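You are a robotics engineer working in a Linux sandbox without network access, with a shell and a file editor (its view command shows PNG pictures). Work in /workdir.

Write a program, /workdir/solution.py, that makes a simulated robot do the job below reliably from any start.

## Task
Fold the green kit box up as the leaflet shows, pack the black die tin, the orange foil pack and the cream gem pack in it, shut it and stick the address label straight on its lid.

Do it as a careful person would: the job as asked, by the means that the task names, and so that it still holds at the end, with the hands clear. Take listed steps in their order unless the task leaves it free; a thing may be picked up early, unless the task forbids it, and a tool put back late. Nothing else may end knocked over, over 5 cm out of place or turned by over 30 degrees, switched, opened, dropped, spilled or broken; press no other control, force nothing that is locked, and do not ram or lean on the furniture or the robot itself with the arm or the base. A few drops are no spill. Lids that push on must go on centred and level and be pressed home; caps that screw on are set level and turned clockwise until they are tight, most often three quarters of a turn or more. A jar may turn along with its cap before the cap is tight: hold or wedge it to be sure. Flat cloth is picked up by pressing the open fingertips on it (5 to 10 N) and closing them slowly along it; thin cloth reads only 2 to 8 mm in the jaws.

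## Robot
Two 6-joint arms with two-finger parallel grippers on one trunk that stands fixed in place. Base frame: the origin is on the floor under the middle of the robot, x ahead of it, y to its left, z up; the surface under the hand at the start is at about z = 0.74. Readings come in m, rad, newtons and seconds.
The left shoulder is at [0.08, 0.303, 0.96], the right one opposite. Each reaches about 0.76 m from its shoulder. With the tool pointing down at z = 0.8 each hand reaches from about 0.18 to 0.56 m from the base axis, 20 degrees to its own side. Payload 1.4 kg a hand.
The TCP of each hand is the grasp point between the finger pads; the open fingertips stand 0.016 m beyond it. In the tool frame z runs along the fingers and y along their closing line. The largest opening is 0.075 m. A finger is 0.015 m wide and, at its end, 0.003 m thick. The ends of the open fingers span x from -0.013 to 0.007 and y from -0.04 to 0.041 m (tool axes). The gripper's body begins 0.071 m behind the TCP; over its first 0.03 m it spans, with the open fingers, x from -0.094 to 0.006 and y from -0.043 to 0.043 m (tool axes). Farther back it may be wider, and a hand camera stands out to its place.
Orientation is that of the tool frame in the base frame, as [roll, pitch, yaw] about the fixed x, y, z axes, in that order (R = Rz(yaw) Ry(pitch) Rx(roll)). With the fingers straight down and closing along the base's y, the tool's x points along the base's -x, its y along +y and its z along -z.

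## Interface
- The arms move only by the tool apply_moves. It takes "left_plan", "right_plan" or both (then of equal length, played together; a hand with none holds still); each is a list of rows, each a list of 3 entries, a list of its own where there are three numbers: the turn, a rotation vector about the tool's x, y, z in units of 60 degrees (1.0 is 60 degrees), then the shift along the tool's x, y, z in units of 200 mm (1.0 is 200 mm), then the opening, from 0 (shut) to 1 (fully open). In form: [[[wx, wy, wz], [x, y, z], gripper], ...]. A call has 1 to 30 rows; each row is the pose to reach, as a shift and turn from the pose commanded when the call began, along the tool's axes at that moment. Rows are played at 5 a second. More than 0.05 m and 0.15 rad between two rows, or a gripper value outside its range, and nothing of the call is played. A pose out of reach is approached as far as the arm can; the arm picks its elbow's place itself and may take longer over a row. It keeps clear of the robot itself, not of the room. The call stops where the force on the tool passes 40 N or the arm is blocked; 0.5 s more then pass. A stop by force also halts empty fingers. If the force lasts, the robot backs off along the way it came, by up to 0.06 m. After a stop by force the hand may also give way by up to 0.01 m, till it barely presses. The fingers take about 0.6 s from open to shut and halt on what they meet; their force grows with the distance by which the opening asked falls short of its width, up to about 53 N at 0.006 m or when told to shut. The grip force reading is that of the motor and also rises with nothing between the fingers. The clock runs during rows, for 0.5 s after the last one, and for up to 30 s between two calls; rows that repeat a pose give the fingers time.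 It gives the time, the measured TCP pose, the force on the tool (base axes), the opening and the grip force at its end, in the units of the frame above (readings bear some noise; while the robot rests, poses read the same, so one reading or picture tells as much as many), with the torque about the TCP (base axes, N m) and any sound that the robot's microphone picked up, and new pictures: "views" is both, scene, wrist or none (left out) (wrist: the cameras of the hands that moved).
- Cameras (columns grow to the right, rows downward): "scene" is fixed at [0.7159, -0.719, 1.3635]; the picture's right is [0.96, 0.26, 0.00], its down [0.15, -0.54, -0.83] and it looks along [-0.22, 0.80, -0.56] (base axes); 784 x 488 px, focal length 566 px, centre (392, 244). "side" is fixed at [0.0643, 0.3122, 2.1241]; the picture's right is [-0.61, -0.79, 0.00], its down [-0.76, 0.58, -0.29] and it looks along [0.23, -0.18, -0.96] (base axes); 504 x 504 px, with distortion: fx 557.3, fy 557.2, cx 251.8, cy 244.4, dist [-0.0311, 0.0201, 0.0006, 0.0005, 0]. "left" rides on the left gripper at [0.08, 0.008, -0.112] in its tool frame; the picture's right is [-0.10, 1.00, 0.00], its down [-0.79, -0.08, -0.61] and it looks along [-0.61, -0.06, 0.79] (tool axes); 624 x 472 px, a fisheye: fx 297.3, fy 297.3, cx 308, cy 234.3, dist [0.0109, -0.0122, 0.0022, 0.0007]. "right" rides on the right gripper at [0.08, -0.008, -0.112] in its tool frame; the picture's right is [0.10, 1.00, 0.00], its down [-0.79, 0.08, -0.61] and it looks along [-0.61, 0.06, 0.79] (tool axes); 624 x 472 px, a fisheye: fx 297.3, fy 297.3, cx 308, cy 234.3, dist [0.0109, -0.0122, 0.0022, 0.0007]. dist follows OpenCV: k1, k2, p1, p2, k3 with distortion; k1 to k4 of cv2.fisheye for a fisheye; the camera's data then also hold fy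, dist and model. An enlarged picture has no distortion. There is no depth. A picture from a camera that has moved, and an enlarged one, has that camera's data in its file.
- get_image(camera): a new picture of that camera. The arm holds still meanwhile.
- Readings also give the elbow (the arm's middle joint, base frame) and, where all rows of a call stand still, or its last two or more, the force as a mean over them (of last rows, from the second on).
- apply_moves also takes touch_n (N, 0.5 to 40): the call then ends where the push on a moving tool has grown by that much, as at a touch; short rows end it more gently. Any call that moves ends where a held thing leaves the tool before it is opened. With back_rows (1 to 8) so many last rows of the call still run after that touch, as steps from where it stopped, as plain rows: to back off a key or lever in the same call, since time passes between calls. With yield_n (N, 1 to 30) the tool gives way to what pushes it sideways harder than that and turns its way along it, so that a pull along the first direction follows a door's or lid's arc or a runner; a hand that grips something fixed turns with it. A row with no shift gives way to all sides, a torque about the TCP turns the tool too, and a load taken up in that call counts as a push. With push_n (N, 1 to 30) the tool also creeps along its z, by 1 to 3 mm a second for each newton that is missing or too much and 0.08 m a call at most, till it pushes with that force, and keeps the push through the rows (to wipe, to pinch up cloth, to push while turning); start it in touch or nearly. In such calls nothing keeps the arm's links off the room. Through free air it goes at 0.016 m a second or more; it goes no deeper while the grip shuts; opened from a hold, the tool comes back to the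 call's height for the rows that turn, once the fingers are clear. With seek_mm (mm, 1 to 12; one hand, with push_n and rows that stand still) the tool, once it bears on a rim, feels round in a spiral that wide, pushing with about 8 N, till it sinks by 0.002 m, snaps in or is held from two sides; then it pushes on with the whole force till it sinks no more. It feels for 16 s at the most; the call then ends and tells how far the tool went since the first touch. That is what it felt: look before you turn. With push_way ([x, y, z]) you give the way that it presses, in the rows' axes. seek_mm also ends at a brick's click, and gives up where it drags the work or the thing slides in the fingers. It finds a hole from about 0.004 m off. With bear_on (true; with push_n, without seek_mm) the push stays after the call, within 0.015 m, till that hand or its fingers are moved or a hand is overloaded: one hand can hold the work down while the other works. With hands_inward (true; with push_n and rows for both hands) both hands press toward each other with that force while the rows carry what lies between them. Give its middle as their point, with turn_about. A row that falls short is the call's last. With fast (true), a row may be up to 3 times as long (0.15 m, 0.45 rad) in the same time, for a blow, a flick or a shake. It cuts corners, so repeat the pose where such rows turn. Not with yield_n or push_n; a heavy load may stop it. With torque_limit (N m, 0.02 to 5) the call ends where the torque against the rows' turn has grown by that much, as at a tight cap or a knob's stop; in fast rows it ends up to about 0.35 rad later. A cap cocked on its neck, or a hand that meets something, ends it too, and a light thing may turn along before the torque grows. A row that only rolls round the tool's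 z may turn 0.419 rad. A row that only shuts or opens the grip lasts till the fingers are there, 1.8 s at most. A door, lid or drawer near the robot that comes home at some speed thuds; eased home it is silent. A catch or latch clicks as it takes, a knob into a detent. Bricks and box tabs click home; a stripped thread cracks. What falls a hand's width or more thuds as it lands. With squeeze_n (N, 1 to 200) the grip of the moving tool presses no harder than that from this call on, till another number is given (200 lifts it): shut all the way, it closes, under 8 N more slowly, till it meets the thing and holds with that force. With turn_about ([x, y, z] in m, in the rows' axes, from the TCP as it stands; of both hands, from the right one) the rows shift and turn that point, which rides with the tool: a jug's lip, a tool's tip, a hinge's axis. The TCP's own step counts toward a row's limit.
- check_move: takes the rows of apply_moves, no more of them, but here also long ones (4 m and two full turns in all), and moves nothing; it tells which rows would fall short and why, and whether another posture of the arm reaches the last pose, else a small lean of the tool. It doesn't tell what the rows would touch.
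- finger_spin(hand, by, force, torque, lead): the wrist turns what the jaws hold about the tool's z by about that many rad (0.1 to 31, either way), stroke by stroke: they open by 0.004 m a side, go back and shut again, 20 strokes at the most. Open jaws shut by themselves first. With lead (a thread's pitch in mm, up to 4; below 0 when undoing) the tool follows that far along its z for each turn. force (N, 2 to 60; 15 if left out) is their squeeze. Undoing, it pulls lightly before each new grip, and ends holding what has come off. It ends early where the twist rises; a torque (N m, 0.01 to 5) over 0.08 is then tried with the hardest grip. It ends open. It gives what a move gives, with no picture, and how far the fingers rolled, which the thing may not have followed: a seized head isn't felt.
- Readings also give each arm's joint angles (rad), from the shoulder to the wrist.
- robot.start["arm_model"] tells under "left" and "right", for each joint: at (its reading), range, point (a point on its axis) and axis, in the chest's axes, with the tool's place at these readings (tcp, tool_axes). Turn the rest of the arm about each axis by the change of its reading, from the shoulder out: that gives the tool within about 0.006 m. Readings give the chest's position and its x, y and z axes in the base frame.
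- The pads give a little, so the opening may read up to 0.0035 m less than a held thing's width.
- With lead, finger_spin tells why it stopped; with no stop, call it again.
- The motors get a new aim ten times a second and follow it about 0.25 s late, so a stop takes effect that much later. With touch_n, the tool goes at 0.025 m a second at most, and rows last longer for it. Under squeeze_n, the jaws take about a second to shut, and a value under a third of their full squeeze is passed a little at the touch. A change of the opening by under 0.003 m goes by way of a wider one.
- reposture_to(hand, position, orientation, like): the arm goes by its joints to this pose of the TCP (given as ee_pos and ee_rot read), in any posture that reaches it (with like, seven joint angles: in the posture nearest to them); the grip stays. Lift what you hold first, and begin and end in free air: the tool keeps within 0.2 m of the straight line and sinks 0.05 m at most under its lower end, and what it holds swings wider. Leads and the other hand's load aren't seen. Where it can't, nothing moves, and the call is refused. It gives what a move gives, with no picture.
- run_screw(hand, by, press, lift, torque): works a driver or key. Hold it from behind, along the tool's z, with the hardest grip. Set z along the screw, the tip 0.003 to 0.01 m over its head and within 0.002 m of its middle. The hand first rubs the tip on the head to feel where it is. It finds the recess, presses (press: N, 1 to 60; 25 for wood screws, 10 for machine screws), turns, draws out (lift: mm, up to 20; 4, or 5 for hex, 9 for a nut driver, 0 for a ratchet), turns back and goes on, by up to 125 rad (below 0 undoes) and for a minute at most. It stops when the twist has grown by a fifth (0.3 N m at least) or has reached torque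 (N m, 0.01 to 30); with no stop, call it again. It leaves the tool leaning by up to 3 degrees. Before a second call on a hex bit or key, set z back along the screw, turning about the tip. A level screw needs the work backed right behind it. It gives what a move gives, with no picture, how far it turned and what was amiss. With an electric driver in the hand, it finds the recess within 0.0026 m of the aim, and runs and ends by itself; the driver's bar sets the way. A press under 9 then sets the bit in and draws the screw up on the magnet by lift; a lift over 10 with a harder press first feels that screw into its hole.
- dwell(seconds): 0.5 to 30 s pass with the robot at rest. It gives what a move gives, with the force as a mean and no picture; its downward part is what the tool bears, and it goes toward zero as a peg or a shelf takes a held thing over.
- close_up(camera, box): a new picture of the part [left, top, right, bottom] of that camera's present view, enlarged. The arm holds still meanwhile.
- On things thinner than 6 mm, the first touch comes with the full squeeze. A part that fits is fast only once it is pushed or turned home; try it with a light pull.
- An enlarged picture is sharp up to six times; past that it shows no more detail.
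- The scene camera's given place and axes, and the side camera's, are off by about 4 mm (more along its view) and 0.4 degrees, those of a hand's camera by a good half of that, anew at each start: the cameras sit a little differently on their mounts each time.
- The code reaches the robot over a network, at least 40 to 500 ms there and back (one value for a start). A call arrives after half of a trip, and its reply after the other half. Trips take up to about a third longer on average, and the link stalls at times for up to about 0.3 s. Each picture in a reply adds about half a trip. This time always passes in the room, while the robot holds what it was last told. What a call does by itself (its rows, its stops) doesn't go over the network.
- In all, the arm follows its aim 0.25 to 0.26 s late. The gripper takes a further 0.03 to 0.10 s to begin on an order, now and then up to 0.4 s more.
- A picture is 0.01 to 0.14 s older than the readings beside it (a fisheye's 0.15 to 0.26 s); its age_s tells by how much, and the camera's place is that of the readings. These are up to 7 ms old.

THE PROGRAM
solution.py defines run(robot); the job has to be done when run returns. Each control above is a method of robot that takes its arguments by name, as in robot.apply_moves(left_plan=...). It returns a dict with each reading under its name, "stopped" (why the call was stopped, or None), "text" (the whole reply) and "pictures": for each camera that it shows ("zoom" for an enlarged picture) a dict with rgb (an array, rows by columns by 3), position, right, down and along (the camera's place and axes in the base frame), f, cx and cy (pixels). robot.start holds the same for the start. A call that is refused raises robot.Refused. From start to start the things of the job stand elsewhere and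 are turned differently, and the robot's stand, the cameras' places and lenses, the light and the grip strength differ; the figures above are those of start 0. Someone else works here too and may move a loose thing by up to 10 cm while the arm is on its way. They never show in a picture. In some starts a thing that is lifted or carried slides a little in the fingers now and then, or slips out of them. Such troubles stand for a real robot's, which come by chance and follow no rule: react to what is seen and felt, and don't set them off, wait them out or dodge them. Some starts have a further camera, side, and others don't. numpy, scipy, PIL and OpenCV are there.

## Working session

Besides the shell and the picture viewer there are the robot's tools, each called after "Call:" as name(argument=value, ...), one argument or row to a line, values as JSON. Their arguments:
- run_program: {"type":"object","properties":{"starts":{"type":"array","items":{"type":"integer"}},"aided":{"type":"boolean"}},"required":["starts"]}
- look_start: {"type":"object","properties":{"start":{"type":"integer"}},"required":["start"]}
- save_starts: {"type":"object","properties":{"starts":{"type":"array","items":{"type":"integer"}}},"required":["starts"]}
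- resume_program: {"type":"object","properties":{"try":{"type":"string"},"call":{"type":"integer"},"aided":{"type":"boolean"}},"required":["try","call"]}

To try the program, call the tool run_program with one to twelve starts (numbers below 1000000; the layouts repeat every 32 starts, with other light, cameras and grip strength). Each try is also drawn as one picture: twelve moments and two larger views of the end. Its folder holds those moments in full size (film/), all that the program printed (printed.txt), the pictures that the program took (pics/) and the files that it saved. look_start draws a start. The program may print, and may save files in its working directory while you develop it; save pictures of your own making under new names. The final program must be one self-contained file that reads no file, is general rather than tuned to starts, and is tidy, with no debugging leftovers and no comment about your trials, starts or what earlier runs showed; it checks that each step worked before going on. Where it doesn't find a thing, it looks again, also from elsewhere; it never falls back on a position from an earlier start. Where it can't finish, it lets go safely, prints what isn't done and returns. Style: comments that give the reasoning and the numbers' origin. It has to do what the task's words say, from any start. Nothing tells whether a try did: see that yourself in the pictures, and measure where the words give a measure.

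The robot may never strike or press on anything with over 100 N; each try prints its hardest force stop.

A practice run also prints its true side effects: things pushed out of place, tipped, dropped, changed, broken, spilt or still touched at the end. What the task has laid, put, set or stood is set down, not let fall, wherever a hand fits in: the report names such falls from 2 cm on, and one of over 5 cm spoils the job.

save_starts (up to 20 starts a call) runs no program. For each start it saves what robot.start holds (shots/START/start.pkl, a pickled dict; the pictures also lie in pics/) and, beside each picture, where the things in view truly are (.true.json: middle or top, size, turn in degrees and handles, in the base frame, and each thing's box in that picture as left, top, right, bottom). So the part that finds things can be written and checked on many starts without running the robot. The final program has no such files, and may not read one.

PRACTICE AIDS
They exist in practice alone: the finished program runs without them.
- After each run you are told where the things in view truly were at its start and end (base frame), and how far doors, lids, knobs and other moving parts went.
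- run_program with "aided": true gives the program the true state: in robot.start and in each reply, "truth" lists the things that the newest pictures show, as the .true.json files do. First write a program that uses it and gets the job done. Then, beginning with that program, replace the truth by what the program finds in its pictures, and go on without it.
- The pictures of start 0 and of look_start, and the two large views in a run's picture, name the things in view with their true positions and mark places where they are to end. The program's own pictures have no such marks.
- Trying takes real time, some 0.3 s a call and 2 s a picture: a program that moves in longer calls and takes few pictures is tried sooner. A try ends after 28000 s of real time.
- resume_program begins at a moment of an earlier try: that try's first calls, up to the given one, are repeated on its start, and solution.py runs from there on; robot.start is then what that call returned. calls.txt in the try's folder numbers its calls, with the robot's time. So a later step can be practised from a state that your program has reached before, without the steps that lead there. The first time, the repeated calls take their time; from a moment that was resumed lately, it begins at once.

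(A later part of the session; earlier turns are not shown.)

```bash
cd /workdir && ls && wc -l src/* && cat mk.sh
```

```text
__pycache__
bak
ck
dev
lg.sh
mk.sh
pics
prog.py
runs
shots
solution.py
src
start0
  108 src/1_geo.py
  311 src/2_arm.py
  365 src/3_see.py
  341 src/4_job.py
  302 src/5_fold.py
  183 src/6_pack.py
   93 src/7_shut.py
    2 src/9_run.py
 1705 total
#!/bin/bash
cd /workdir; cat src/[0-9]*.py > prog.py; mkdir -p bak; cp prog.py bak/$(date +%H%M%S).py; python -c "import prog"
```

```bash
cd /workdir && cat src/1_geo.py src/2_arm.py
```

```text
"""Fold the green kit box, pack its three goods, shut it and label its lid.

Lengths are in mm, angles in degrees and forces in N. The world is the robot's base frame
with z counted from the table top. The box's own frame has its origin in the middle of its
floor, x along its length and y toward its lid; the box is worked with its lid away from the
robot, so that its x points to the robot's right.

The arms are soft and their readings are some degrees off, so the program first measures both
arms against the flat blank. From then on a model of the box, a tree of panels and creases, is
fitted to the pictures after every step: it says where the box has drifted and whether the
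step took.
"""
import re

import cv2
import numpy as np

TABLE = 740.0  # height of the table top in the base frame
X, Y, Z = np.eye(3)


class Unfinished(Exception):
    """A step cannot be done; the text says which."""


class Blocked(Unfinished):
    """A move was stopped by force, or a pose is out of reach."""


class Dropped(Unfinished):
    """What a hand carried has left its fingers."""


# ---------------------------------------------------------------------------- geometry

def sin(angle):
    return np.sin(np.radians(angle))


def cos(angle):
    return np.cos(np.radians(angle))


def atan(y, x):
    return np.degrees(np.arctan2(y, x))


def wrap(angle):
    return (angle + 180) % 360 - 180


def norm(v):
    return np.linalg.norm(v, axis=-1)


def unit(v):
    v = np.asarray(v, float)
    return v / np.maximum(norm(v), 1e-9)[..., None]


def rotation(vector):
    return cv2.Rodrigues(np.radians(np.asarray(vector, float)))[0]


def rotation_vector(matrix):
    return np.degrees(cv2.Rodrigues(np.ascontiguousarray(matrix[:3, :3]))[0].ravel())


def pose(matrix=np.eye(3), place=(0, 0, 0)):
    result = np.eye(4)
    result[:3, :3], result[:3, 3] = matrix, place
    return result


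def flat_pose(x, y, yaw, z=0):
    return pose(rotation(Z * yaw), (x, y, z))


def yaw_of(frame):
    return atan(frame[1, 0], frame[0, 0])


def inverse(frame):
    return pose(frame[:3, :3].T, -frame[:3, :3].T @ frame[:3, 3])


def carry(frame, points):
    return np.asarray(points, float) @ frame[:3, :3].T + frame[:3, 3]


def twist(step, about=np.zeros(3)):
    """The motion that turns by step[:3] about a point and shifts by step[3:]."""
    turn = rotation(step[:3])
    return pose(turn, about - turn @ about + step[3:])


def difference(a, b):
    """The turn and the shift from pose a to pose b, in the axes of a."""
    step = inverse(a) @ b
    return np.r_[rotation_vector(step), step[:3, 3]]


def grid(xs, ys, z=0):
    """Points of a level plane, as a picture with x down its rows and y along them."""
    x, y = np.meshgrid(xs, ys, indexing='ij')
    return np.stack([x, y, np.full(x.shape, z)], -1).astype(float)


# ---------------------------------------------------------------------------- the arms

# The links as robot.start["arm_model"] gives them, with the upper arm upright, the forearm
# level and the fingers down: the step from each joint to the next, and the next one's axis.
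LINKS = [((0, 0, 0), Z), ((20, 0, 220), Y), ((0, 0, 264), Y),
         ((245, 0, 60), Y), ((0, 0, -74), X), ((0, 0, 0), Z)]
WRIST = np.array([-44, 0, -166.3])  # where the last two axes meet, in the tool frame
FLANGE = inverse(pose(np.diag([-1., 1, -1]), WRIST))
# The joints' ranges from that posture, less 2 degrees so that no row ends at a stop.
LOWEST = np.array([-140, -86, -86, -176, -86, -116])
HIGHEST = np.array([140, 116, 83, -4, 86, 116])
# N mm a degree, measured by pressing on the table. The wrist is the soft part: a fingertip
# gives way sideways by 3.5 mm a newton.
STIFFNESS = np.radians([370, 370, 370, 19, 16, 12]) * 1000
TIP = (0, 0, 16)  # the end of the shut fingers, in the tool frame
PALM = (6, 0, -64)  # the edge of the rack between the fingers' roots
JAWS = 75  # the largest opening

# Balls that cover a hand, as x, y, z and radius in the tool frame. They tell what the robot
# hides in a picture. A finger's y counts from its pad.
FINGER_BALLS = np.array([(0, 1, 10, 9), (-7, 3, -3, 15), (-14, 6, -19, 22),
                         (-9, 15, -46, 25), (-42, 12, -44, 22), (-72, 12, -58, 22)], float)
BODY_BALLS = np.array([(-16, 26, -80, 27), (-16, -26, -80, 27), (-70, 26, -80, 30),
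                       (-70, -26, -80, 30), (-44, 0, -120, 42), (-44, 0, -170, 48),
                       (20, 0, -128, 17), (52, 0, -128, 17), (94, 0, -126, 32)], float)

# What separates an arm's readings from the truth, and how large each part may be expected to
# be: the joints' zeros, their sag per N m, their play, the turn and shift of the arm's foot
# and those of its camera's mount (the last from the task's "good half" of 0.4 deg and 4 mm).
ZEROS, SAG, PLAY, FOOT, MOUNT = (slice(i, i + 6) for i in range(0, 30, 6))
ERROR_SIZES = np.repeat([2, 2, 0.3, 0.3, 0.3, 0.3, 0.4, 4, 0.2, 2], 3)


def camera_pose(picture):
    axes = np.array([picture[axis] for axis in ('right', 'down', 'along')]).T
    return pose(rotation(rotation_vector(axes)), np.array(picture['position']) * 1000 - Z * TABLE)


class Goal:
    """A true tool pose with an opening, and the force that a point of the tool is to exert."""

    def __init__(self, tool, width=None, force=(0, 0, 0), point=TIP):
        self.tool, self.width = tool, width
        self.force, self.point = np.array(force, float), np.array(point, float)

    def but(self, **changes):
        return Goal(**{**vars(self), **changes})

    def shifted(self, shift):
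        return self.but(tool=pose(place=shift) @ self.tool)

    def backed(self, distance):
        return self.shifted(-self.tool[:3, 2] * distance)

    def toward(self, other, part):
        step = difference(self.tool, other.tool) * part
        share = part if self.force.any() and other.force.any() else float(other.force.any())
        return Goal(self.tool @ twist(step), self.width + (other.width - self.width) * part,
                    self.force + (other.force - self.force) * part,
                    self.point + (other.point - self.point) * share)


class Arm:
    """One arm: its kinematics, its errors, its last readings and what it was last told."""

    def __init__(self, name, reply):
        self.name = name
        self.side = 1 if name == 'right' else -1  # its side along the box's x
        self.foot = np.array([60, -300 * self.side, 0.])
        self.errors = np.zeros(len(ERROR_SIZES))
        self.read(reply)
        self.mount = inverse(self.reading) @ camera_pose(reply['pictures'][name])
        self.settle()

    def read(self, reply):
        roll, pitch, yaw = np.degrees(reply[self.name + '_ee_rot'])
        self.reading = pose(rotation(Z * yaw) @ rotation(Y * pitch) @ rotation(X * roll),
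                            np.array(reply[self.name + '_ee_pos']) * 1000 - Z * TABLE)
        self.width = reply[self.name + '_width'] * 1000
        self.force = np.array(reply[self.name + '_wrist_force'])

    def settle(self):
        """At the start and after a stop the robot's command is about where the tool stands."""
        width = self.goal.width if hasattr(self, 'goal') else min(self.width, JAWS)
        self.command, self.goal, self.synced = self.reading, Goal(self.tool, width), False

    @property
    def tool(self):
        return self.truth(self.reading)

    def chain(self, joints):
        """The tool's pose, and each joint's place and axis."""
        turn, place, places, axes = np.eye(3), self.foot, [], []
        for (step, axis), angle in zip(LINKS, joints):
            place = place + turn @ step
            places.append(place)
            axes.append(turn @ axis)
            turn = turn @ rotation(axis * angle)
        return pose(turn, place) @ FLANGE, np.array(places), np.array(axes)

    def joints(self, tool):
        """The joint angles for a tool pose, and by how much it is out of reach (0 if not)."""
        wrist = carry(tool, WRIST) - self.foot
        swing = atan(wrist[1], wrist[0])
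        fingers = rotation(-Z * swing) @ tool[:3, 2]
        pitch, yaw = atan(-fingers[0], -fingers[2]), np.degrees(np.arcsin(fingers[1].clip(-1, 1)))
        (out, _, up), (_, _, upper), (ahead, _, crank), (_, _, drop) = (s for s, _ in LINKS[1:5])
        x = np.hypot(*wrist[:2]) - out - drop * sin(pitch)
        z = wrist[2] - up - drop * cos(pitch)
        fore = np.hypot(ahead, crank)
        span = (x * x + z * z - upper ** 2 - fore ** 2) / (2 * upper * fore)
        bend = np.degrees(np.arccos(np.clip(span, -1, 1)))
        shoulder = atan(x, z) - atan(fore * sin(bend), upper + fore * cos(bend))
        elbow = bend - atan(ahead, crank)
        hand = rotation(Z * swing) @ rotation(Y * pitch) @ rotation(X * yaw)
        roll = yaw_of(hand.T @ tool[:3, :3] @ FLANGE[:3, :3].T)
        joints = np.array([swing, shoulder, elbow, pitch - shoulder - elbow, yaw, roll])
        excess = np.maximum(0, np.maximum(LOWEST - joints, joints - HIGHEST)).sum()
        return joints, excess + 100 * max(0, span - 0.98)

    def posture(self, reading):
        """The joint angles at a reading, and the torques of the arm's own weight in N m."""
        joints = self.joints(reading)[0]
        tool, places, axes = self.chain(joints)
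        # Rough masses of a light arm, each with the last joint that carries it. The fitted
        # sag takes up their scale.
        masses = [((places[1] + places[2]) / 2, 0.6, 1), (places[2], 0.6, 1),
                  ((places[2] + places[3]) / 2, 0.5, 2), (places[3], 0.45, 2),
                  (places[4], 0.8, 3), (carry(tool, (-30, 0, -90)), 0.6, 5)]
        torques = np.zeros(6)
        for place, mass, last in masses:
            lever = place - places
            turning = axes[:, 1] * lever[:, 0] - axes[:, 0] * lever[:, 1]
            torques[:last + 1] += 0.00981 * mass * turning[:last + 1]
        return joints, torques

    def bent(self, posture, errors):
        """The true tool pose in a posture."""
        joints, torques = posture
        joints = (joints + errors[ZEROS] + errors[SAG] * torques
                  + errors[PLAY] * np.tanh(torques / 0.1))
        return twist(errors[FOOT], self.foot + Z * 180) @ self.chain(joints)[0]

    def truth(self, reading):
        return self.bent(self.posture(reading), self.errors)

    def reading_for(self, tool):
        """What the arm reads when its tool truly has this pose."""
        reading = tool
        for _ in range(3):
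            posture = self.posture(reading)
            reading = tool @ inverse(self.bent(posture, self.errors)) @ self.chain(posture[0])[0]
        return reading

    def reaches(self, *goals):
        return all(self.joints(self.reading_for(g.tool))[1] == 0 for g in goals)

    def command_for(self, goal):
        """The pose to command for a goal: corrected, within reach, and set off by its force."""
        reading = self.reading_for(goal.tool)
        point = carry(reading, goal.point)
        joints, excess = self.joints(reading)
        # At the edge of its reach the tool leans about its working point, by 25 degrees at most.
        across = rotation(Z * joints[0]) @ Y
        for _ in range(25):
            if excess == 0:
                break
            leans = [twist(np.r_[way * axis, 0, 0, 0], point) @ reading
                     for axis in (across, Z) for way in (1, -1)]
            reading = min(leans, key=lambda lean: self.joints(lean)[1])
            joints, excess = self.joints(reading)
        if excess:
            raise Blocked(f'the {self.name} arm does not reach {point.round()}')
        # The joints are springs: a force comes from commanding each one past its place.
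        _, places, axes = self.chain(joints)
        torques = (axes * np.cross(point - places, goal.force)).sum(1)
        return self.chain(np.clip(joints + torques / STIFFNESS, LOWEST - 1, HIGHEST + 1))[0]

    def balls(self, goal=None):
        """Centres and radii of balls that cover the arm, as it stands or at a goal."""
        tool, width = (goal.tool, goal.width) if goal else (self.tool, self.width)
        finger = FINGER_BALLS + (0, width / 2, 0, 0)
        hand = np.vstack([finger, finger * (1, -1, 1, 1), BODY_BALLS])
        _, places, axes = self.chain(self.joints(self.reading_for(tool))[0])
        links = [places[i] + (places[i + 1] - places[i]) * part
                 for i in (1, 2) for part in np.linspace(0, 1, 6)]
        links = np.array(links + [places[4] + axes[4] * 66])  # and the wrist's motor
        return (np.vstack([carry(tool, hand[:, :3]), links]),
                np.r_[hand[:, 3], np.full(len(links), 55)])


class Rig:
    """Both arms, moved together through goals in true poses."""

    def __init__(self, robot):
        self.robot = robot
        self.left, self.right = Arm('left', robot.start), Arm('right', robot.start)
        self.arms = (self.left, self.right)
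        self.scene_error = np.eye(4)
        self.clicks = 0

    def other(self, arm):
        return self.left if arm is self.right else self.right

    def call(self, control, **arguments):
        reply = getattr(self.robot, control)(**arguments)
        for arm in self.arms:
            arm.read(reply)
        heard = re.search(r'heard:(.*)', reply['text'])
        self.clicks += heard[1].count('click') if heard else 0
        return reply

    def wait(self, seconds):
        self.call('dwell', seconds=seconds)

    def rows(self, paths, step):
        """Cut paths into rows that the robot takes: for each its leg, goals and commands."""
        goals = {arm: arm.goal for arm in paths}
        rows = [(0, goals, {arm: arm.command for arm in paths})]
        for leg in range(max(map(len, paths.values()))):
            ends = {arm: path[min(leg, len(path) - 1)] for arm, path in paths.items()}
            ends = {arm: end if end.width is not None else end.but(width=goals[arm].width)
                    for arm, end in ends.items()}
            gaps = [difference(goals[arm].tool, ends[arm].tool) for arm in paths]
            count = max(max(norm(gap[3:]) / step, norm(gap[:3]) / 7.5) for gap in gaps)
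            parts = list(np.linspace(0, 1, max(1, int(np.ceil(count - 1e-6))) + 1)[1:])
            done = 0
            while parts:
                between = {arm: goals[arm].toward(ends[arm], parts[0]) for arm in paths}
                commands = {arm: arm.command_for(between[arm]) for arm in paths}
                gaps = [difference(rows[-1][2][arm], commands[arm]) for arm in paths]
                # A row may span 50 mm and 8.6 degrees; a change of force counts toward that.
                if all(norm(gap[3:]) < 49 and norm(gap[:3]) < 8.5 for gap in gaps):
                    rows.append((leg, between, commands))
                    done = parts.pop(0)
                elif parts[0] - done > 1e-3:
                    parts.insert(0, (done + parts[0]) / 2)
                else:
                    raise Blocked('a path leaves the reach of its arm')
            goals = ends
        return rows[1:]

    def play(self, rows, options):
        """Play rows; if the robot stops, give the reason and the leg that it was on."""
        for first in range(0, len(rows), 30):
            batch, plans = rows[first:first + 30], {}
            for _, goals, commands in batch:
                for arm, command in commands.items():
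                    step = difference(arm.command, command)
                    plans.setdefault(arm.name + '_plan', []).append(
                        [(step[:3] / 60).tolist(), (step[3:] / 200).tolist(),
                         float(np.clip(goals[arm].width / JAWS, 0, 1))])
            reply = self.call('apply_moves', **plans, **options)
            row = re.search(r'in row (\d+)', reply['text']) if reply['stopped'] else None
            leg, goals, commands = batch[min(int(row[1]), len(batch)) - 1 if row else -1]
            for arm in commands:
                arm.goal, arm.command = goals[arm], commands[arm]
            if reply['stopped']:
                for arm in self.arms:
                    arm.settle()
                return reply['stopped'], leg
            # The robot keeps clear of itself by falling short of a row. A little does no harm.
            for arm in commands:
                short = re.search(arm.name + ' hand out of reach.*', reply['text'])
                if short and re.search(rf'\b{len(batch)}\b[^.\d]', short[0]):
                    arm.command, arm.synced = arm.reading, False
                    if norm(difference(arm.tool, arm.goal.tool)[3:]) > 15:
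                        arm.settle()
                        return short[0], leg
        return None, None

    def go(self, paths, step=40, rest=0, carrying=False, **options):
        """Move arms along their lists of goals, by step mm a row, then rest for some rows."""
        holding = {arm: [arm.goal] for arm in self.arms if arm not in paths}
        for _ in range(4):
            rows = self.rows(paths, step)
            stop, leg = self.play(rows + rows[-1:] * rest, options)
            if stop is None:
                return
            if 'left the tool' not in stop:
                break
            if carrying:
                raise Dropped(stop)
            # Card that slides out of the jaws also ends a call. Go on from there, and renew
            # the push of the other hand, which any stop takes away.
            paths = {**{arm: path[min(leg, len(path) - 1):] for arm, path in paths.items()},
                     **holding}
        raise Blocked(stop)

    def sync(self, arm):
        """In free air, command a pose outright, since rows only count from the last command."""
        if arm.synced:
            return
        matrix, place = arm.command[:3, :3], (arm.command[:3, 3] + Z * TABLE) / 1000
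        angles = [atan(matrix[2, 1], matrix[2, 2]), -np.degrees(np.arcsin(matrix[2, 0])),
                  yaw_of(matrix)]
        try:
            reply = self.call('reposture_to', hand=arm.name, position=place.tolist(),
                              orientation=np.radians(angles).tolist())
        except self.robot.Refused:
            return
        arm.synced = not reply['stopped']

    def view(self, camera):
        picture = self.robot.get_image(camera=camera)['pictures'][camera]
        arm = {arm.name: arm for arm in self.arms}.get(camera)
        if arm:  # a picture comes without readings, but its camera's place is one
            arm.reading = camera_pose(picture) @ inverse(arm.mount)
        return View(picture, self, arm)
```

```bash
cd /workdir && cat src/3_see.py
```

```text
# ---------------------------------------------------------------------------- seeing

def tints(colours):
    """Green over red and green over blue, as logarithms: light and shade cancel in them."""
    red, green, blue = np.moveaxis(np.log(colours + 6), -1, 0)
    return green - red, green - blue


def is_card(colours):
    # The card has both tints over 0.3, the teal board under 0.15, the table one below 0.
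    return np.minimum(*tints(colours)) > 0.18


def is_wood(colours):
    over_red, over_blue = tints(colours)
    return (over_red > -0.3) & (over_red < -0.05) & (over_blue > 0.16) & (over_blue < 0.45)


def is_label(colours):
    over_red, over_blue = tints(colours)
    return (abs(over_red) < 0.13) & (abs(over_blue) < 0.14) & (colours[..., 2] > 135)


def is_ground(colours):
    """What the goods may lie on: card, the table or the teal board, which is no redder than green."""
    return is_card(colours) | (colours[..., 1] > 65) & (is_wood(colours) | (tints(colours)[0] > -0.03))


def is_dull(colours):
    """Card, board and deep shade: all but the table, whose tint a pack's shaded side may have."""
    return (tints(colours)[0] > -0.03) | (colours[..., 0] < 45)


def is_tin(colours):
    # Its black may glare as bright as the table, so it is told mostly by its size.
    return ~is_ground(colours) & ((tints(colours)[0] > -0.35) | (colours[..., 0] < 90))


def is_foil(colours):
    return (tints(colours)[0] < -0.12) & (colours[..., 0] > 45) & ~is_wood(colours)


def is_gem(colours):
    return (tints(colours)[0] > -0.3) & (colours[..., 1] > 70) & ~is_ground(colours)


class View:
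    """A picture, with its camera's true pose as far as that is known."""

    def __init__(self, picture, rig, arm):
        self.lens, self.arm = picture, arm
        self.prepare()
        self.given = camera_pose(picture)
        if arm:
            self.posture = arm.posture(arm.reading)
            self.camera = self.placed(arm.errors)
        else:
            self.camera = self.given @ rig.scene_error
        self.doubt = np.repeat([0.15, 0.7], 3)  # what is left after the arms are measured
        self.balls = [np.concatenate(part) for part in zip(*(a.balls() for a in rig.arms))]

    def prepare(self):
        """Balance the colours on the table's wood, which fills much of any picture."""
        image = np.ascontiguousarray(self.lens['rgb'], np.float32)
        sample = image[::4, ::4].reshape(-1, 3)
        wood = sample[is_wood(sample) & (sample[:, 1] > 50)]
        if len(wood) > len(sample) / 20:
            image = image * np.float32((200, 170, 130) / np.median(wood, 0))
        # Opening wipes out the thin bright lines of print and cut edges and leaves steps alone.
        self.image = cv2.morphologyEx(image, cv2.MORPH_OPEN, np.ones((3, 3), np.uint8))

    def placed(self, errors):
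        return self.arm.bent(self.posture, errors) @ self.arm.mount @ twist(errors[MOUNT])

    @property
    def eye(self):
        return self.camera[:3, 3]

    def pixels(self, points):
        x, y, z = np.moveaxis(carry(inverse(self.camera), points), -1, 0)
        if self.lens.get('model') == 'fisheye':
            radius = np.maximum(np.hypot(x, y), 1e-6)
            angle = np.arctan2(radius, z)
            scale = angle * np.polyval(np.r_[self.lens['dist'][::-1], 1], angle ** 2) / radius
        else:
            scale = 1 / np.maximum(z, 1e-3)
            if self.lens.get('dist') is not None:
                k1, k2, _, _, k3 = self.lens['dist']  # the skew terms come to under a pixel
                scale = scale * np.polyval([k3, k2, k1, 1], np.minimum((x * x + y * y) * scale ** 2, 2))
        return (x * scale * self.lens['f'] + self.lens['cx'],
                y * scale * self.lens.get('fy', self.lens['f']) + self.lens['cy'])

    def colours(self, points):
        """The colours at a two-dimensional array of points."""
        column, row = (part.astype(np.float32) for part in self.pixels(points))
        return cv2.remap(self.image, column, row, cv2.INTER_LINEAR, borderMode=cv2.BORDER_REPLICATE)

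    def sees(self, points):
        """Which points lie in the picture with no part of the robot before them."""
        column, row = self.pixels(points)
        height, width = self.image.shape[:2]
        rays, distance = unit(points - self.eye), norm(points - self.eye)
        # A fisheye's corners are black from 62 degrees off its axis.
        free = ((column > 3) & (column < width - 4) & (row > 3) & (row < height - 4)
                & (rays @ self.camera[:3, 2] > cos(60)))
        for centre, radius in zip(self.balls[0] - self.eye, self.balls[1]):
            if norm(centre) > radius + 25:  # leaves out the camera's own housing
                along = np.clip(rays @ centre, 0, distance)
                free &= centre @ centre - along * (2 * (rays @ centre) - along) > radius ** 2
        return free


class Sheet:
    """A thing made of flat panels joined by creases, where it stands and how it is folded.

    Each panel is given as its parent, a point on its crease, the way from the crease out
    over the panel, and its outline, all as they lie when the sheet is flat. A pack is a sheet
    of one thick panel. Around it lies any colour but its own, unless around tells which.
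    """

    def __init__(self, panels, thickness, has_colour, around=None):
        self.panels, self.thickness = panels, thickness
        self.has_colour, self.around = has_colour, around
        self.names = list(panels)
        self.place, self.angles = np.eye(4), dict.fromkeys(self.names[1:], 0.)
        self.outlines = [np.array(panel[3], float) for panel in panels.values()]
        self.corner = np.vstack(self.outlines).min(0) - 2
        size = (np.vstack(self.outlines).max(0) + 3 - self.corner).astype(int)
        self.owner = np.full(size[::-1], -1, np.int32)  # the panel at each mm of the flat sheet
        self.moves = np.eye(len(panels), dtype=bool)  # which panels ride on which crease
        rim = []
        for i, (outline, (parent, *_)) in enumerate(zip(self.outlines, panels.values())):
            cv2.fillPoly(self.owner, [np.round(outline - self.corner).astype(np.int32)], i)
            if parent:
                self.moves[:, i] |= self.moves[:, self.names.index(parent)]
            way = np.sign(cv2.contourArea(outline.astype(np.float32), True))
            for a, b in zip(outline, np.roll(outline, -1, 0)):
                along, count = unit(b - a), int(norm(b - a) / 5)
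                rim += [(i, *(a + (b - a) * (k + 0.5) / count), way * along[1], -way * along[0])
                        for k in range(count)]
        self.rim = np.array(rim)  # a point every 5 mm: its panel, its place and its way outward

    def is_outside(self, colours):
        return self.around(colours) if getattr(self, 'around', None) else ~self.has_colour(colours)

    def folded(self, angles):
        """For each panel, the pose that takes its flat points to where these angles put them."""
        frames = {}
        for name, (parent, crease, out, _) in self.panels.items():
            turn = np.array([out[1], -out[0], 0, 0, 0, 0.]) * angles.get(name, 0)
            hinge = np.r_[crease, self.thickness / 2]
            frames[name] = frames.get(parent, np.eye(4)) @ twist(turn, hinge)
        return frames

    def frames(self):
        return self.place @ np.array(list(self.folded(self.angles).values()))

    def overlap(self, centres, radii):
        """How deep any of these balls reaches over the rim of any panel."""
        frames = self.frames()[self.rim[:, 0].astype(int), :3]
        points = np.einsum('nij,nj->ni', frames[:, :, :2], self.rim[:, 1:3]) + frames[:, :, 3]
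        return (radii - norm(points[:, None] - centres)).max()

    def cast(self, frames, eye, points):
        """For the ray through each point: the first panel met, or -1, and how far off that is."""
        rays = unit(points - eye)
        first, nearest = np.full(len(rays), -1), np.full(len(rays), 1e6)
        for i, frame in enumerate(frames):
            start, ways = carry(inverse(frame), eye), rays @ frame[:3, :3]
            far = (self.thickness / 2 - start[2]) / np.where(abs(ways[:, 2]) > 1e-6, ways[:, 2], 1e-6)
            cells = np.clip(start[:2] + ways[:, :2] * far[:, None] - self.corner + 0.5,
                            0, np.array(self.owner.shape[::-1]) - 1).astype(int)
            met = (self.owner[cells[:, 1], cells[:, 0]] == i) & (far > 0) & (far < nearest)
            first[met], nearest[met] = i, far[met]
        return first, nearest

    def edges(self, view, cover=None, only=None):
        """The points of the panels' rims that should show as edges in a view.

        Gives each one's panel, its place, the way across it as the camera sees it, the size
        of a pixel there, and whether more of the sheet lies beyond it.
        """
        frames = self.frames()
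        rim = self.rim if only is None else self.rim[only[self.rim[:, 0].astype(int)]]
        panel = rim[:, 0].astype(int)
        axes = frames[panel, :3]
        flat = np.c_[rim[:, 1:3], np.full(len(panel), self.thickness / 2), np.ones(len(panel))]
        middle = np.einsum('nij,nj->ni', axes, flat)
        out, up = np.einsum('nij,nj->ni', axes[:, :, :2], rim[:, 3:]), axes[:, :, 2]
        distance = norm(middle - view.eye)
        across = unit(np.cross(np.cross(up, out), middle - view.eye))
        across *= np.sign((across * out).sum(1))[:, None]
        # Of a thick rim's two edges the outer one bounds what is seen.
        points = middle + up * (np.sign((across * up).sum(1)) * self.thickness / 2)[:, None]
        pixel = distance / view.lens['f']
        aside = across * 3 * pixel[:, None]
        met, far = self.cast(frames, view.eye, np.vstack([middle - out, middle - aside, points + aside]))
        (_, inside, outside), (before, _, beyond) = met.reshape(3, -1), far.reshape(3, -1)
        # Between two panels an edge shows only if they face different ways or stand apart.
        normals = frames[:, :3, 2]
        behind = view.eye + unit(points + aside - view.eye) * beyond[:, None] - middle
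        shows = ((outside < 0) | ((normals[inside] * normals[outside]).sum(1) < cos(35))
                 | (abs((behind * up).sum(1)) > 8))
        shows &= (inside >= 0) & (before > distance - 6) & view.sees(points)
        if cover:
            shows &= cover.cast(cover.frames(), view.eye, points)[1] > distance - 6
        return [part[shows] for part in (panel, points, across, pixel, outside >= 0)]

    def match(self, view, reach, cover=None, only=None):
        """Search up to reach pixels across each edge; give the edges with how far off each is."""
        panel, points, across, pixel, inner = self.edges(view, cover, only)
        if not len(panel):
            return panel, points, across, pixel, np.zeros(0)
        offsets = np.arange(-reach - 3, reach + 4)
        colours = view.colours(points[:, None] + (across * pixel[:, None])[:, None] * offsets[:, None])
        own = ~self.is_outside(colours)
        slope = norm(colours[:, 2:] - colours[:, :-2])
        before, peak, after = slope[:, 1:-3], slope[:, 2:-2], slope[:, 3:-1]
        contrast = peak / (norm(colours[:, 3:-3]) + 20)
        fits = (own[:, :-6] & (own[:, 6:] == inner[:, None])
                & (peak >= before) & (peak > after) & (contrast > 0.07))
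        worth = fits * np.minimum(contrast, 0.5) * np.exp(-(offsets[3:-3] / reach) ** 2)
        best = (np.arange(len(panel)), worth.argmax(1))
        fraction = (before - after)[best] / np.minimum(2 * (before - 2 * peak + after)[best], -1e-6)
        return panel, points, across, pixel, np.where(fits[best], best[1] - reach + fraction, np.nan)

    def fit(self, views, place_doubt, angle_doubts=None, reaches=(12, 8, 5, 3, 2), cover=None, only=None):
        """Move the sheet, its creases and the cameras till its edges lie on the pictures' edges.

        Each may go about as far as its doubt. Gives the share of the edges that were found,
        their number, and the doubts that remain as a covariance.
        """
        creases = list(angle_doubts or {})
        doubts = np.r_[place_doubt, [angle_doubts[c] for c in creases], *(v.doubt for v in views)]
        prior, moved = np.diag(1 / np.maximum(doubts, 1e-3) ** 2), np.zeros(len(doubts))
        for reach in reaches:
            frames, slopes, misses, expected = self.frames(), [], [], 0
            for k, view in enumerate(views):
                found = self.match(view, reach, cover, only)
                expected += len(found[0])
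                panel, points, across, pixel, miss = (part[np.isfinite(found[4])] for part in found)

                def effect(centre):
                    turn = np.radians(np.cross(points - centre, across))
                    return np.c_[turn, across] / pixel[:, None]

                slope = np.zeros((len(miss), len(doubts)))
                slope[:, :6] = effect(self.place[:3, 3])
                for j, name in enumerate(creases):
                    i, (_, crease, out, _) = self.names.index(name), self.panels[name]
                    turn = effect(carry(frames[i], np.r_[crease, self.thickness / 2]))[:, :3]
                    slope[:, 6 + j] = self.moves[i, panel] * (turn @ frames[i, :3, :2] @ (out[1], -out[0]))
                first = 6 + len(creases) + 6 * k
                slope[:, first:first + 6] = -effect(view.eye)
                slopes.append(slope)
                misses.append(miss)
            slope, miss, step = np.vstack(slopes), np.concatenate(misses), np.zeros(len(doubts))
            for scale in (1, 0.5, 0.3, 0.3):
                # Far-off matches count less and less. A point counts as good to 1.5 pixels,
                # since neighbours err together.
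                weight = 1 / (1 + ((miss - slope @ step) / (scale * reach)) ** 2) ** 2 / 1.5 ** 2
                covariance = np.linalg.inv(slope.T * weight @ slope + prior)
                step = covariance @ (slope.T * weight @ miss - prior @ moved)
            moved += step
            self.place = twist(step[:6], self.place[:3, 3]) @ self.place
            for name, change in zip(creases, step[6:]):
                self.angles[name] += change
            for view, change in zip(views, step[6 + len(creases):].reshape(-1, 6)):
                view.camera = twist(change, view.eye) @ view.camera
        count = int((abs(miss - slope @ step) < 1.5).sum())
        return count / max(expected, 1), count, covariance

    def scan(self, views, choices, only):
        """Take that choice of crease angles at which most edges of the given panels are found."""
        scores = []
        for choice in choices:
            self.angles.update(choice)
            misses = np.concatenate([self.match(view, 7, only=only)[4] for view in views])
            scores.append(np.nan_to_num(0.7 - abs(misses) / 10, nan=-0.5).sum())
        self.angles.update(choices[int(np.argmax(scores))])

    def riding(self, creases):
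        """Which panels move with any of these creases."""
        return self.moves[[self.names.index(name) for name in creases]].any(0)

    def search(self, views, radius, turns, cell):
        """Put the sheet where its silhouette best covers its colour, within a radius and turns.

        The pictures are laid on the plane that the sheet stands on, where a shift of the sheet
        is nearly a shift of its silhouette. Gives the match, 1 for a perfect one.
        """
        centre, start = self.place[:3, 3].copy(), self.place
        half = int(norm(np.vstack(self.outlines)).max() / cell) + 8
        steps = np.arange(-half - radius // cell, half + radius // cell + 1) * cell
        ground = grid(centre[0] + steps, centre[1] + steps, centre[2])
        maps = [[view.sees(ground) * (test(view.colours(ground)) - np.float32(0.5))
                 for test in (self.has_colour, self.is_outside)] for view in views]
        best = (-np.inf, start)
        for turn in turns:
            self.place, score = twist(np.r_[Z * turn, 0, 0, 0], centre) @ start, 0
            for view, evidence in zip(views, maps):
                shape = np.zeros((2 * half + 1,) * 2, np.uint8)
                for frame, outline in zip(self.frames(), self.outlines):
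                    corners = carry(frame, [(*p, z) for p in outline for z in (0, self.thickness)])
                    height = view.eye[2] - centre[2]
                    stretch = height / np.maximum(view.eye[2] - corners[:, 2:], height / 3)
                    cells = ((view.eye + (corners - view.eye) * stretch - centre) / cell + half)[:, 1::-1]
                    cv2.fillConvexPoly(shape, cv2.convexHull(np.round(cells).astype(np.int32)), 1)
                ring = cv2.dilate(shape, np.ones((9, 9), np.uint8)) - shape
                for part, test in zip((shape, ring), evidence):
                    score = score + cv2.matchTemplate(test, part.astype(np.float32), cv2.TM_CCORR) / part.sum()
            _, top, _, (column, row) = cv2.minMaxLoc(score)
            if top > best[0]:
                best = (top, pose(place=(steps[row + half], steps[column + half], 0)) @ self.place)
        self.place = best[1]
        return best[0] / len(views)


def mirrored(half):
    return half + [(-x, y) for x, y in half[::-1]]


def slab(length, width, thickness, *colours):
    outline = mirrored([(length / 2, -width / 2), (length / 2, width / 2)])
    return Sheet({'slab': (None, (0, 0), Y, outline)}, thickness, *colours)


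def sided(side, name):
    return ('right ' if side > 0 else 'left ') + name


def side_wall(side, *angles):
    return dict(zip((sided(side, name) for name in ('outer wall', 'wall top', 'inner wall')), angles))


def kit_box():
    """The blank, measured from enlarged pictures of it. Its card is 3 mm thick."""
    panels = {
        'floor': (None, (0, 0), Y, mirrored([(98.4, -61.5), (98.4, 61.5)])),
        'front wall': ('floor', (0, -61.5), -Y, mirrored(
            [(0.1, -120.4), (7.4, -123.5), (10.5, -130.9), (95, -130.9), (95, -61.5)])),
        'back wall': ('floor', (0, 61.5), Y, mirrored([(95, 61.5), (95, 128.5), (88, 130.5)])),
        'lid': ('back wall', (0, 130.5), Y, mirrored([(86.8, 130.5), (86.8, 250.2)])),
        'flap': ('lid', (0, 250.2), Y, mirrored(
            [(82.1, 250.2), (82.2, 292.1), (78.6, 302.5), (71.4, 308.8), (62.7, 312)]))}
    right = {
        'front ear': ('front wall', 95, [(95, -128.9), (127.9, -126.6), (152.6, -112.9),
                                         (152.5, -69), (149, -65), (95, -65)]),
        'back ear': ('back wall', 95, [(95, 65), (149, 65), (152.4, 69), (152.3, 112.1),
                                       (127.3, 125.7), (95, 128.5)]),
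        'outer wall': ('floor', 98.4, [(98.4, -61.5), (105, -63.2), (167.4, -62.8),
                                       (167.4, 62.6), (105, 62.8), (98.4, 61.5)]),
        'wall top': ('outer wall', 167.4, [(167.4, -59), (174.1, -58.6), (174.1, 58.4), (167.4, 58.8)]),
        'inner wall': ('wall top', 174.1, [
            (174.1, -58.6), (241.2, -55.7), (241.2, -42), (245, -41), (245, -23), (241.2, -22),
            (241.2, 22), (245, 23), (245, 41), (241.2, 42), (241.2, 55.7), (174.1, 58.4)]),
        'wing': ('lid', 86.8, [(86.8, 130.5), (99.7, 135.8), (110.9, 141.4), (123.5, 152),
                               (135.9, 167), (146.8, 183.7), (146.8, 221.8), (86.8, 243)])}
    for side in (1, -1):
        for name, (parent, crease, outline) in right.items():
            panels[sided(side, name)] = (parent if parent in panels else sided(side, parent),
                                         (side * crease, 0), side * X, [(side * x, y) for x, y in outline])
    return Sheet(panels, 3, is_card)
```

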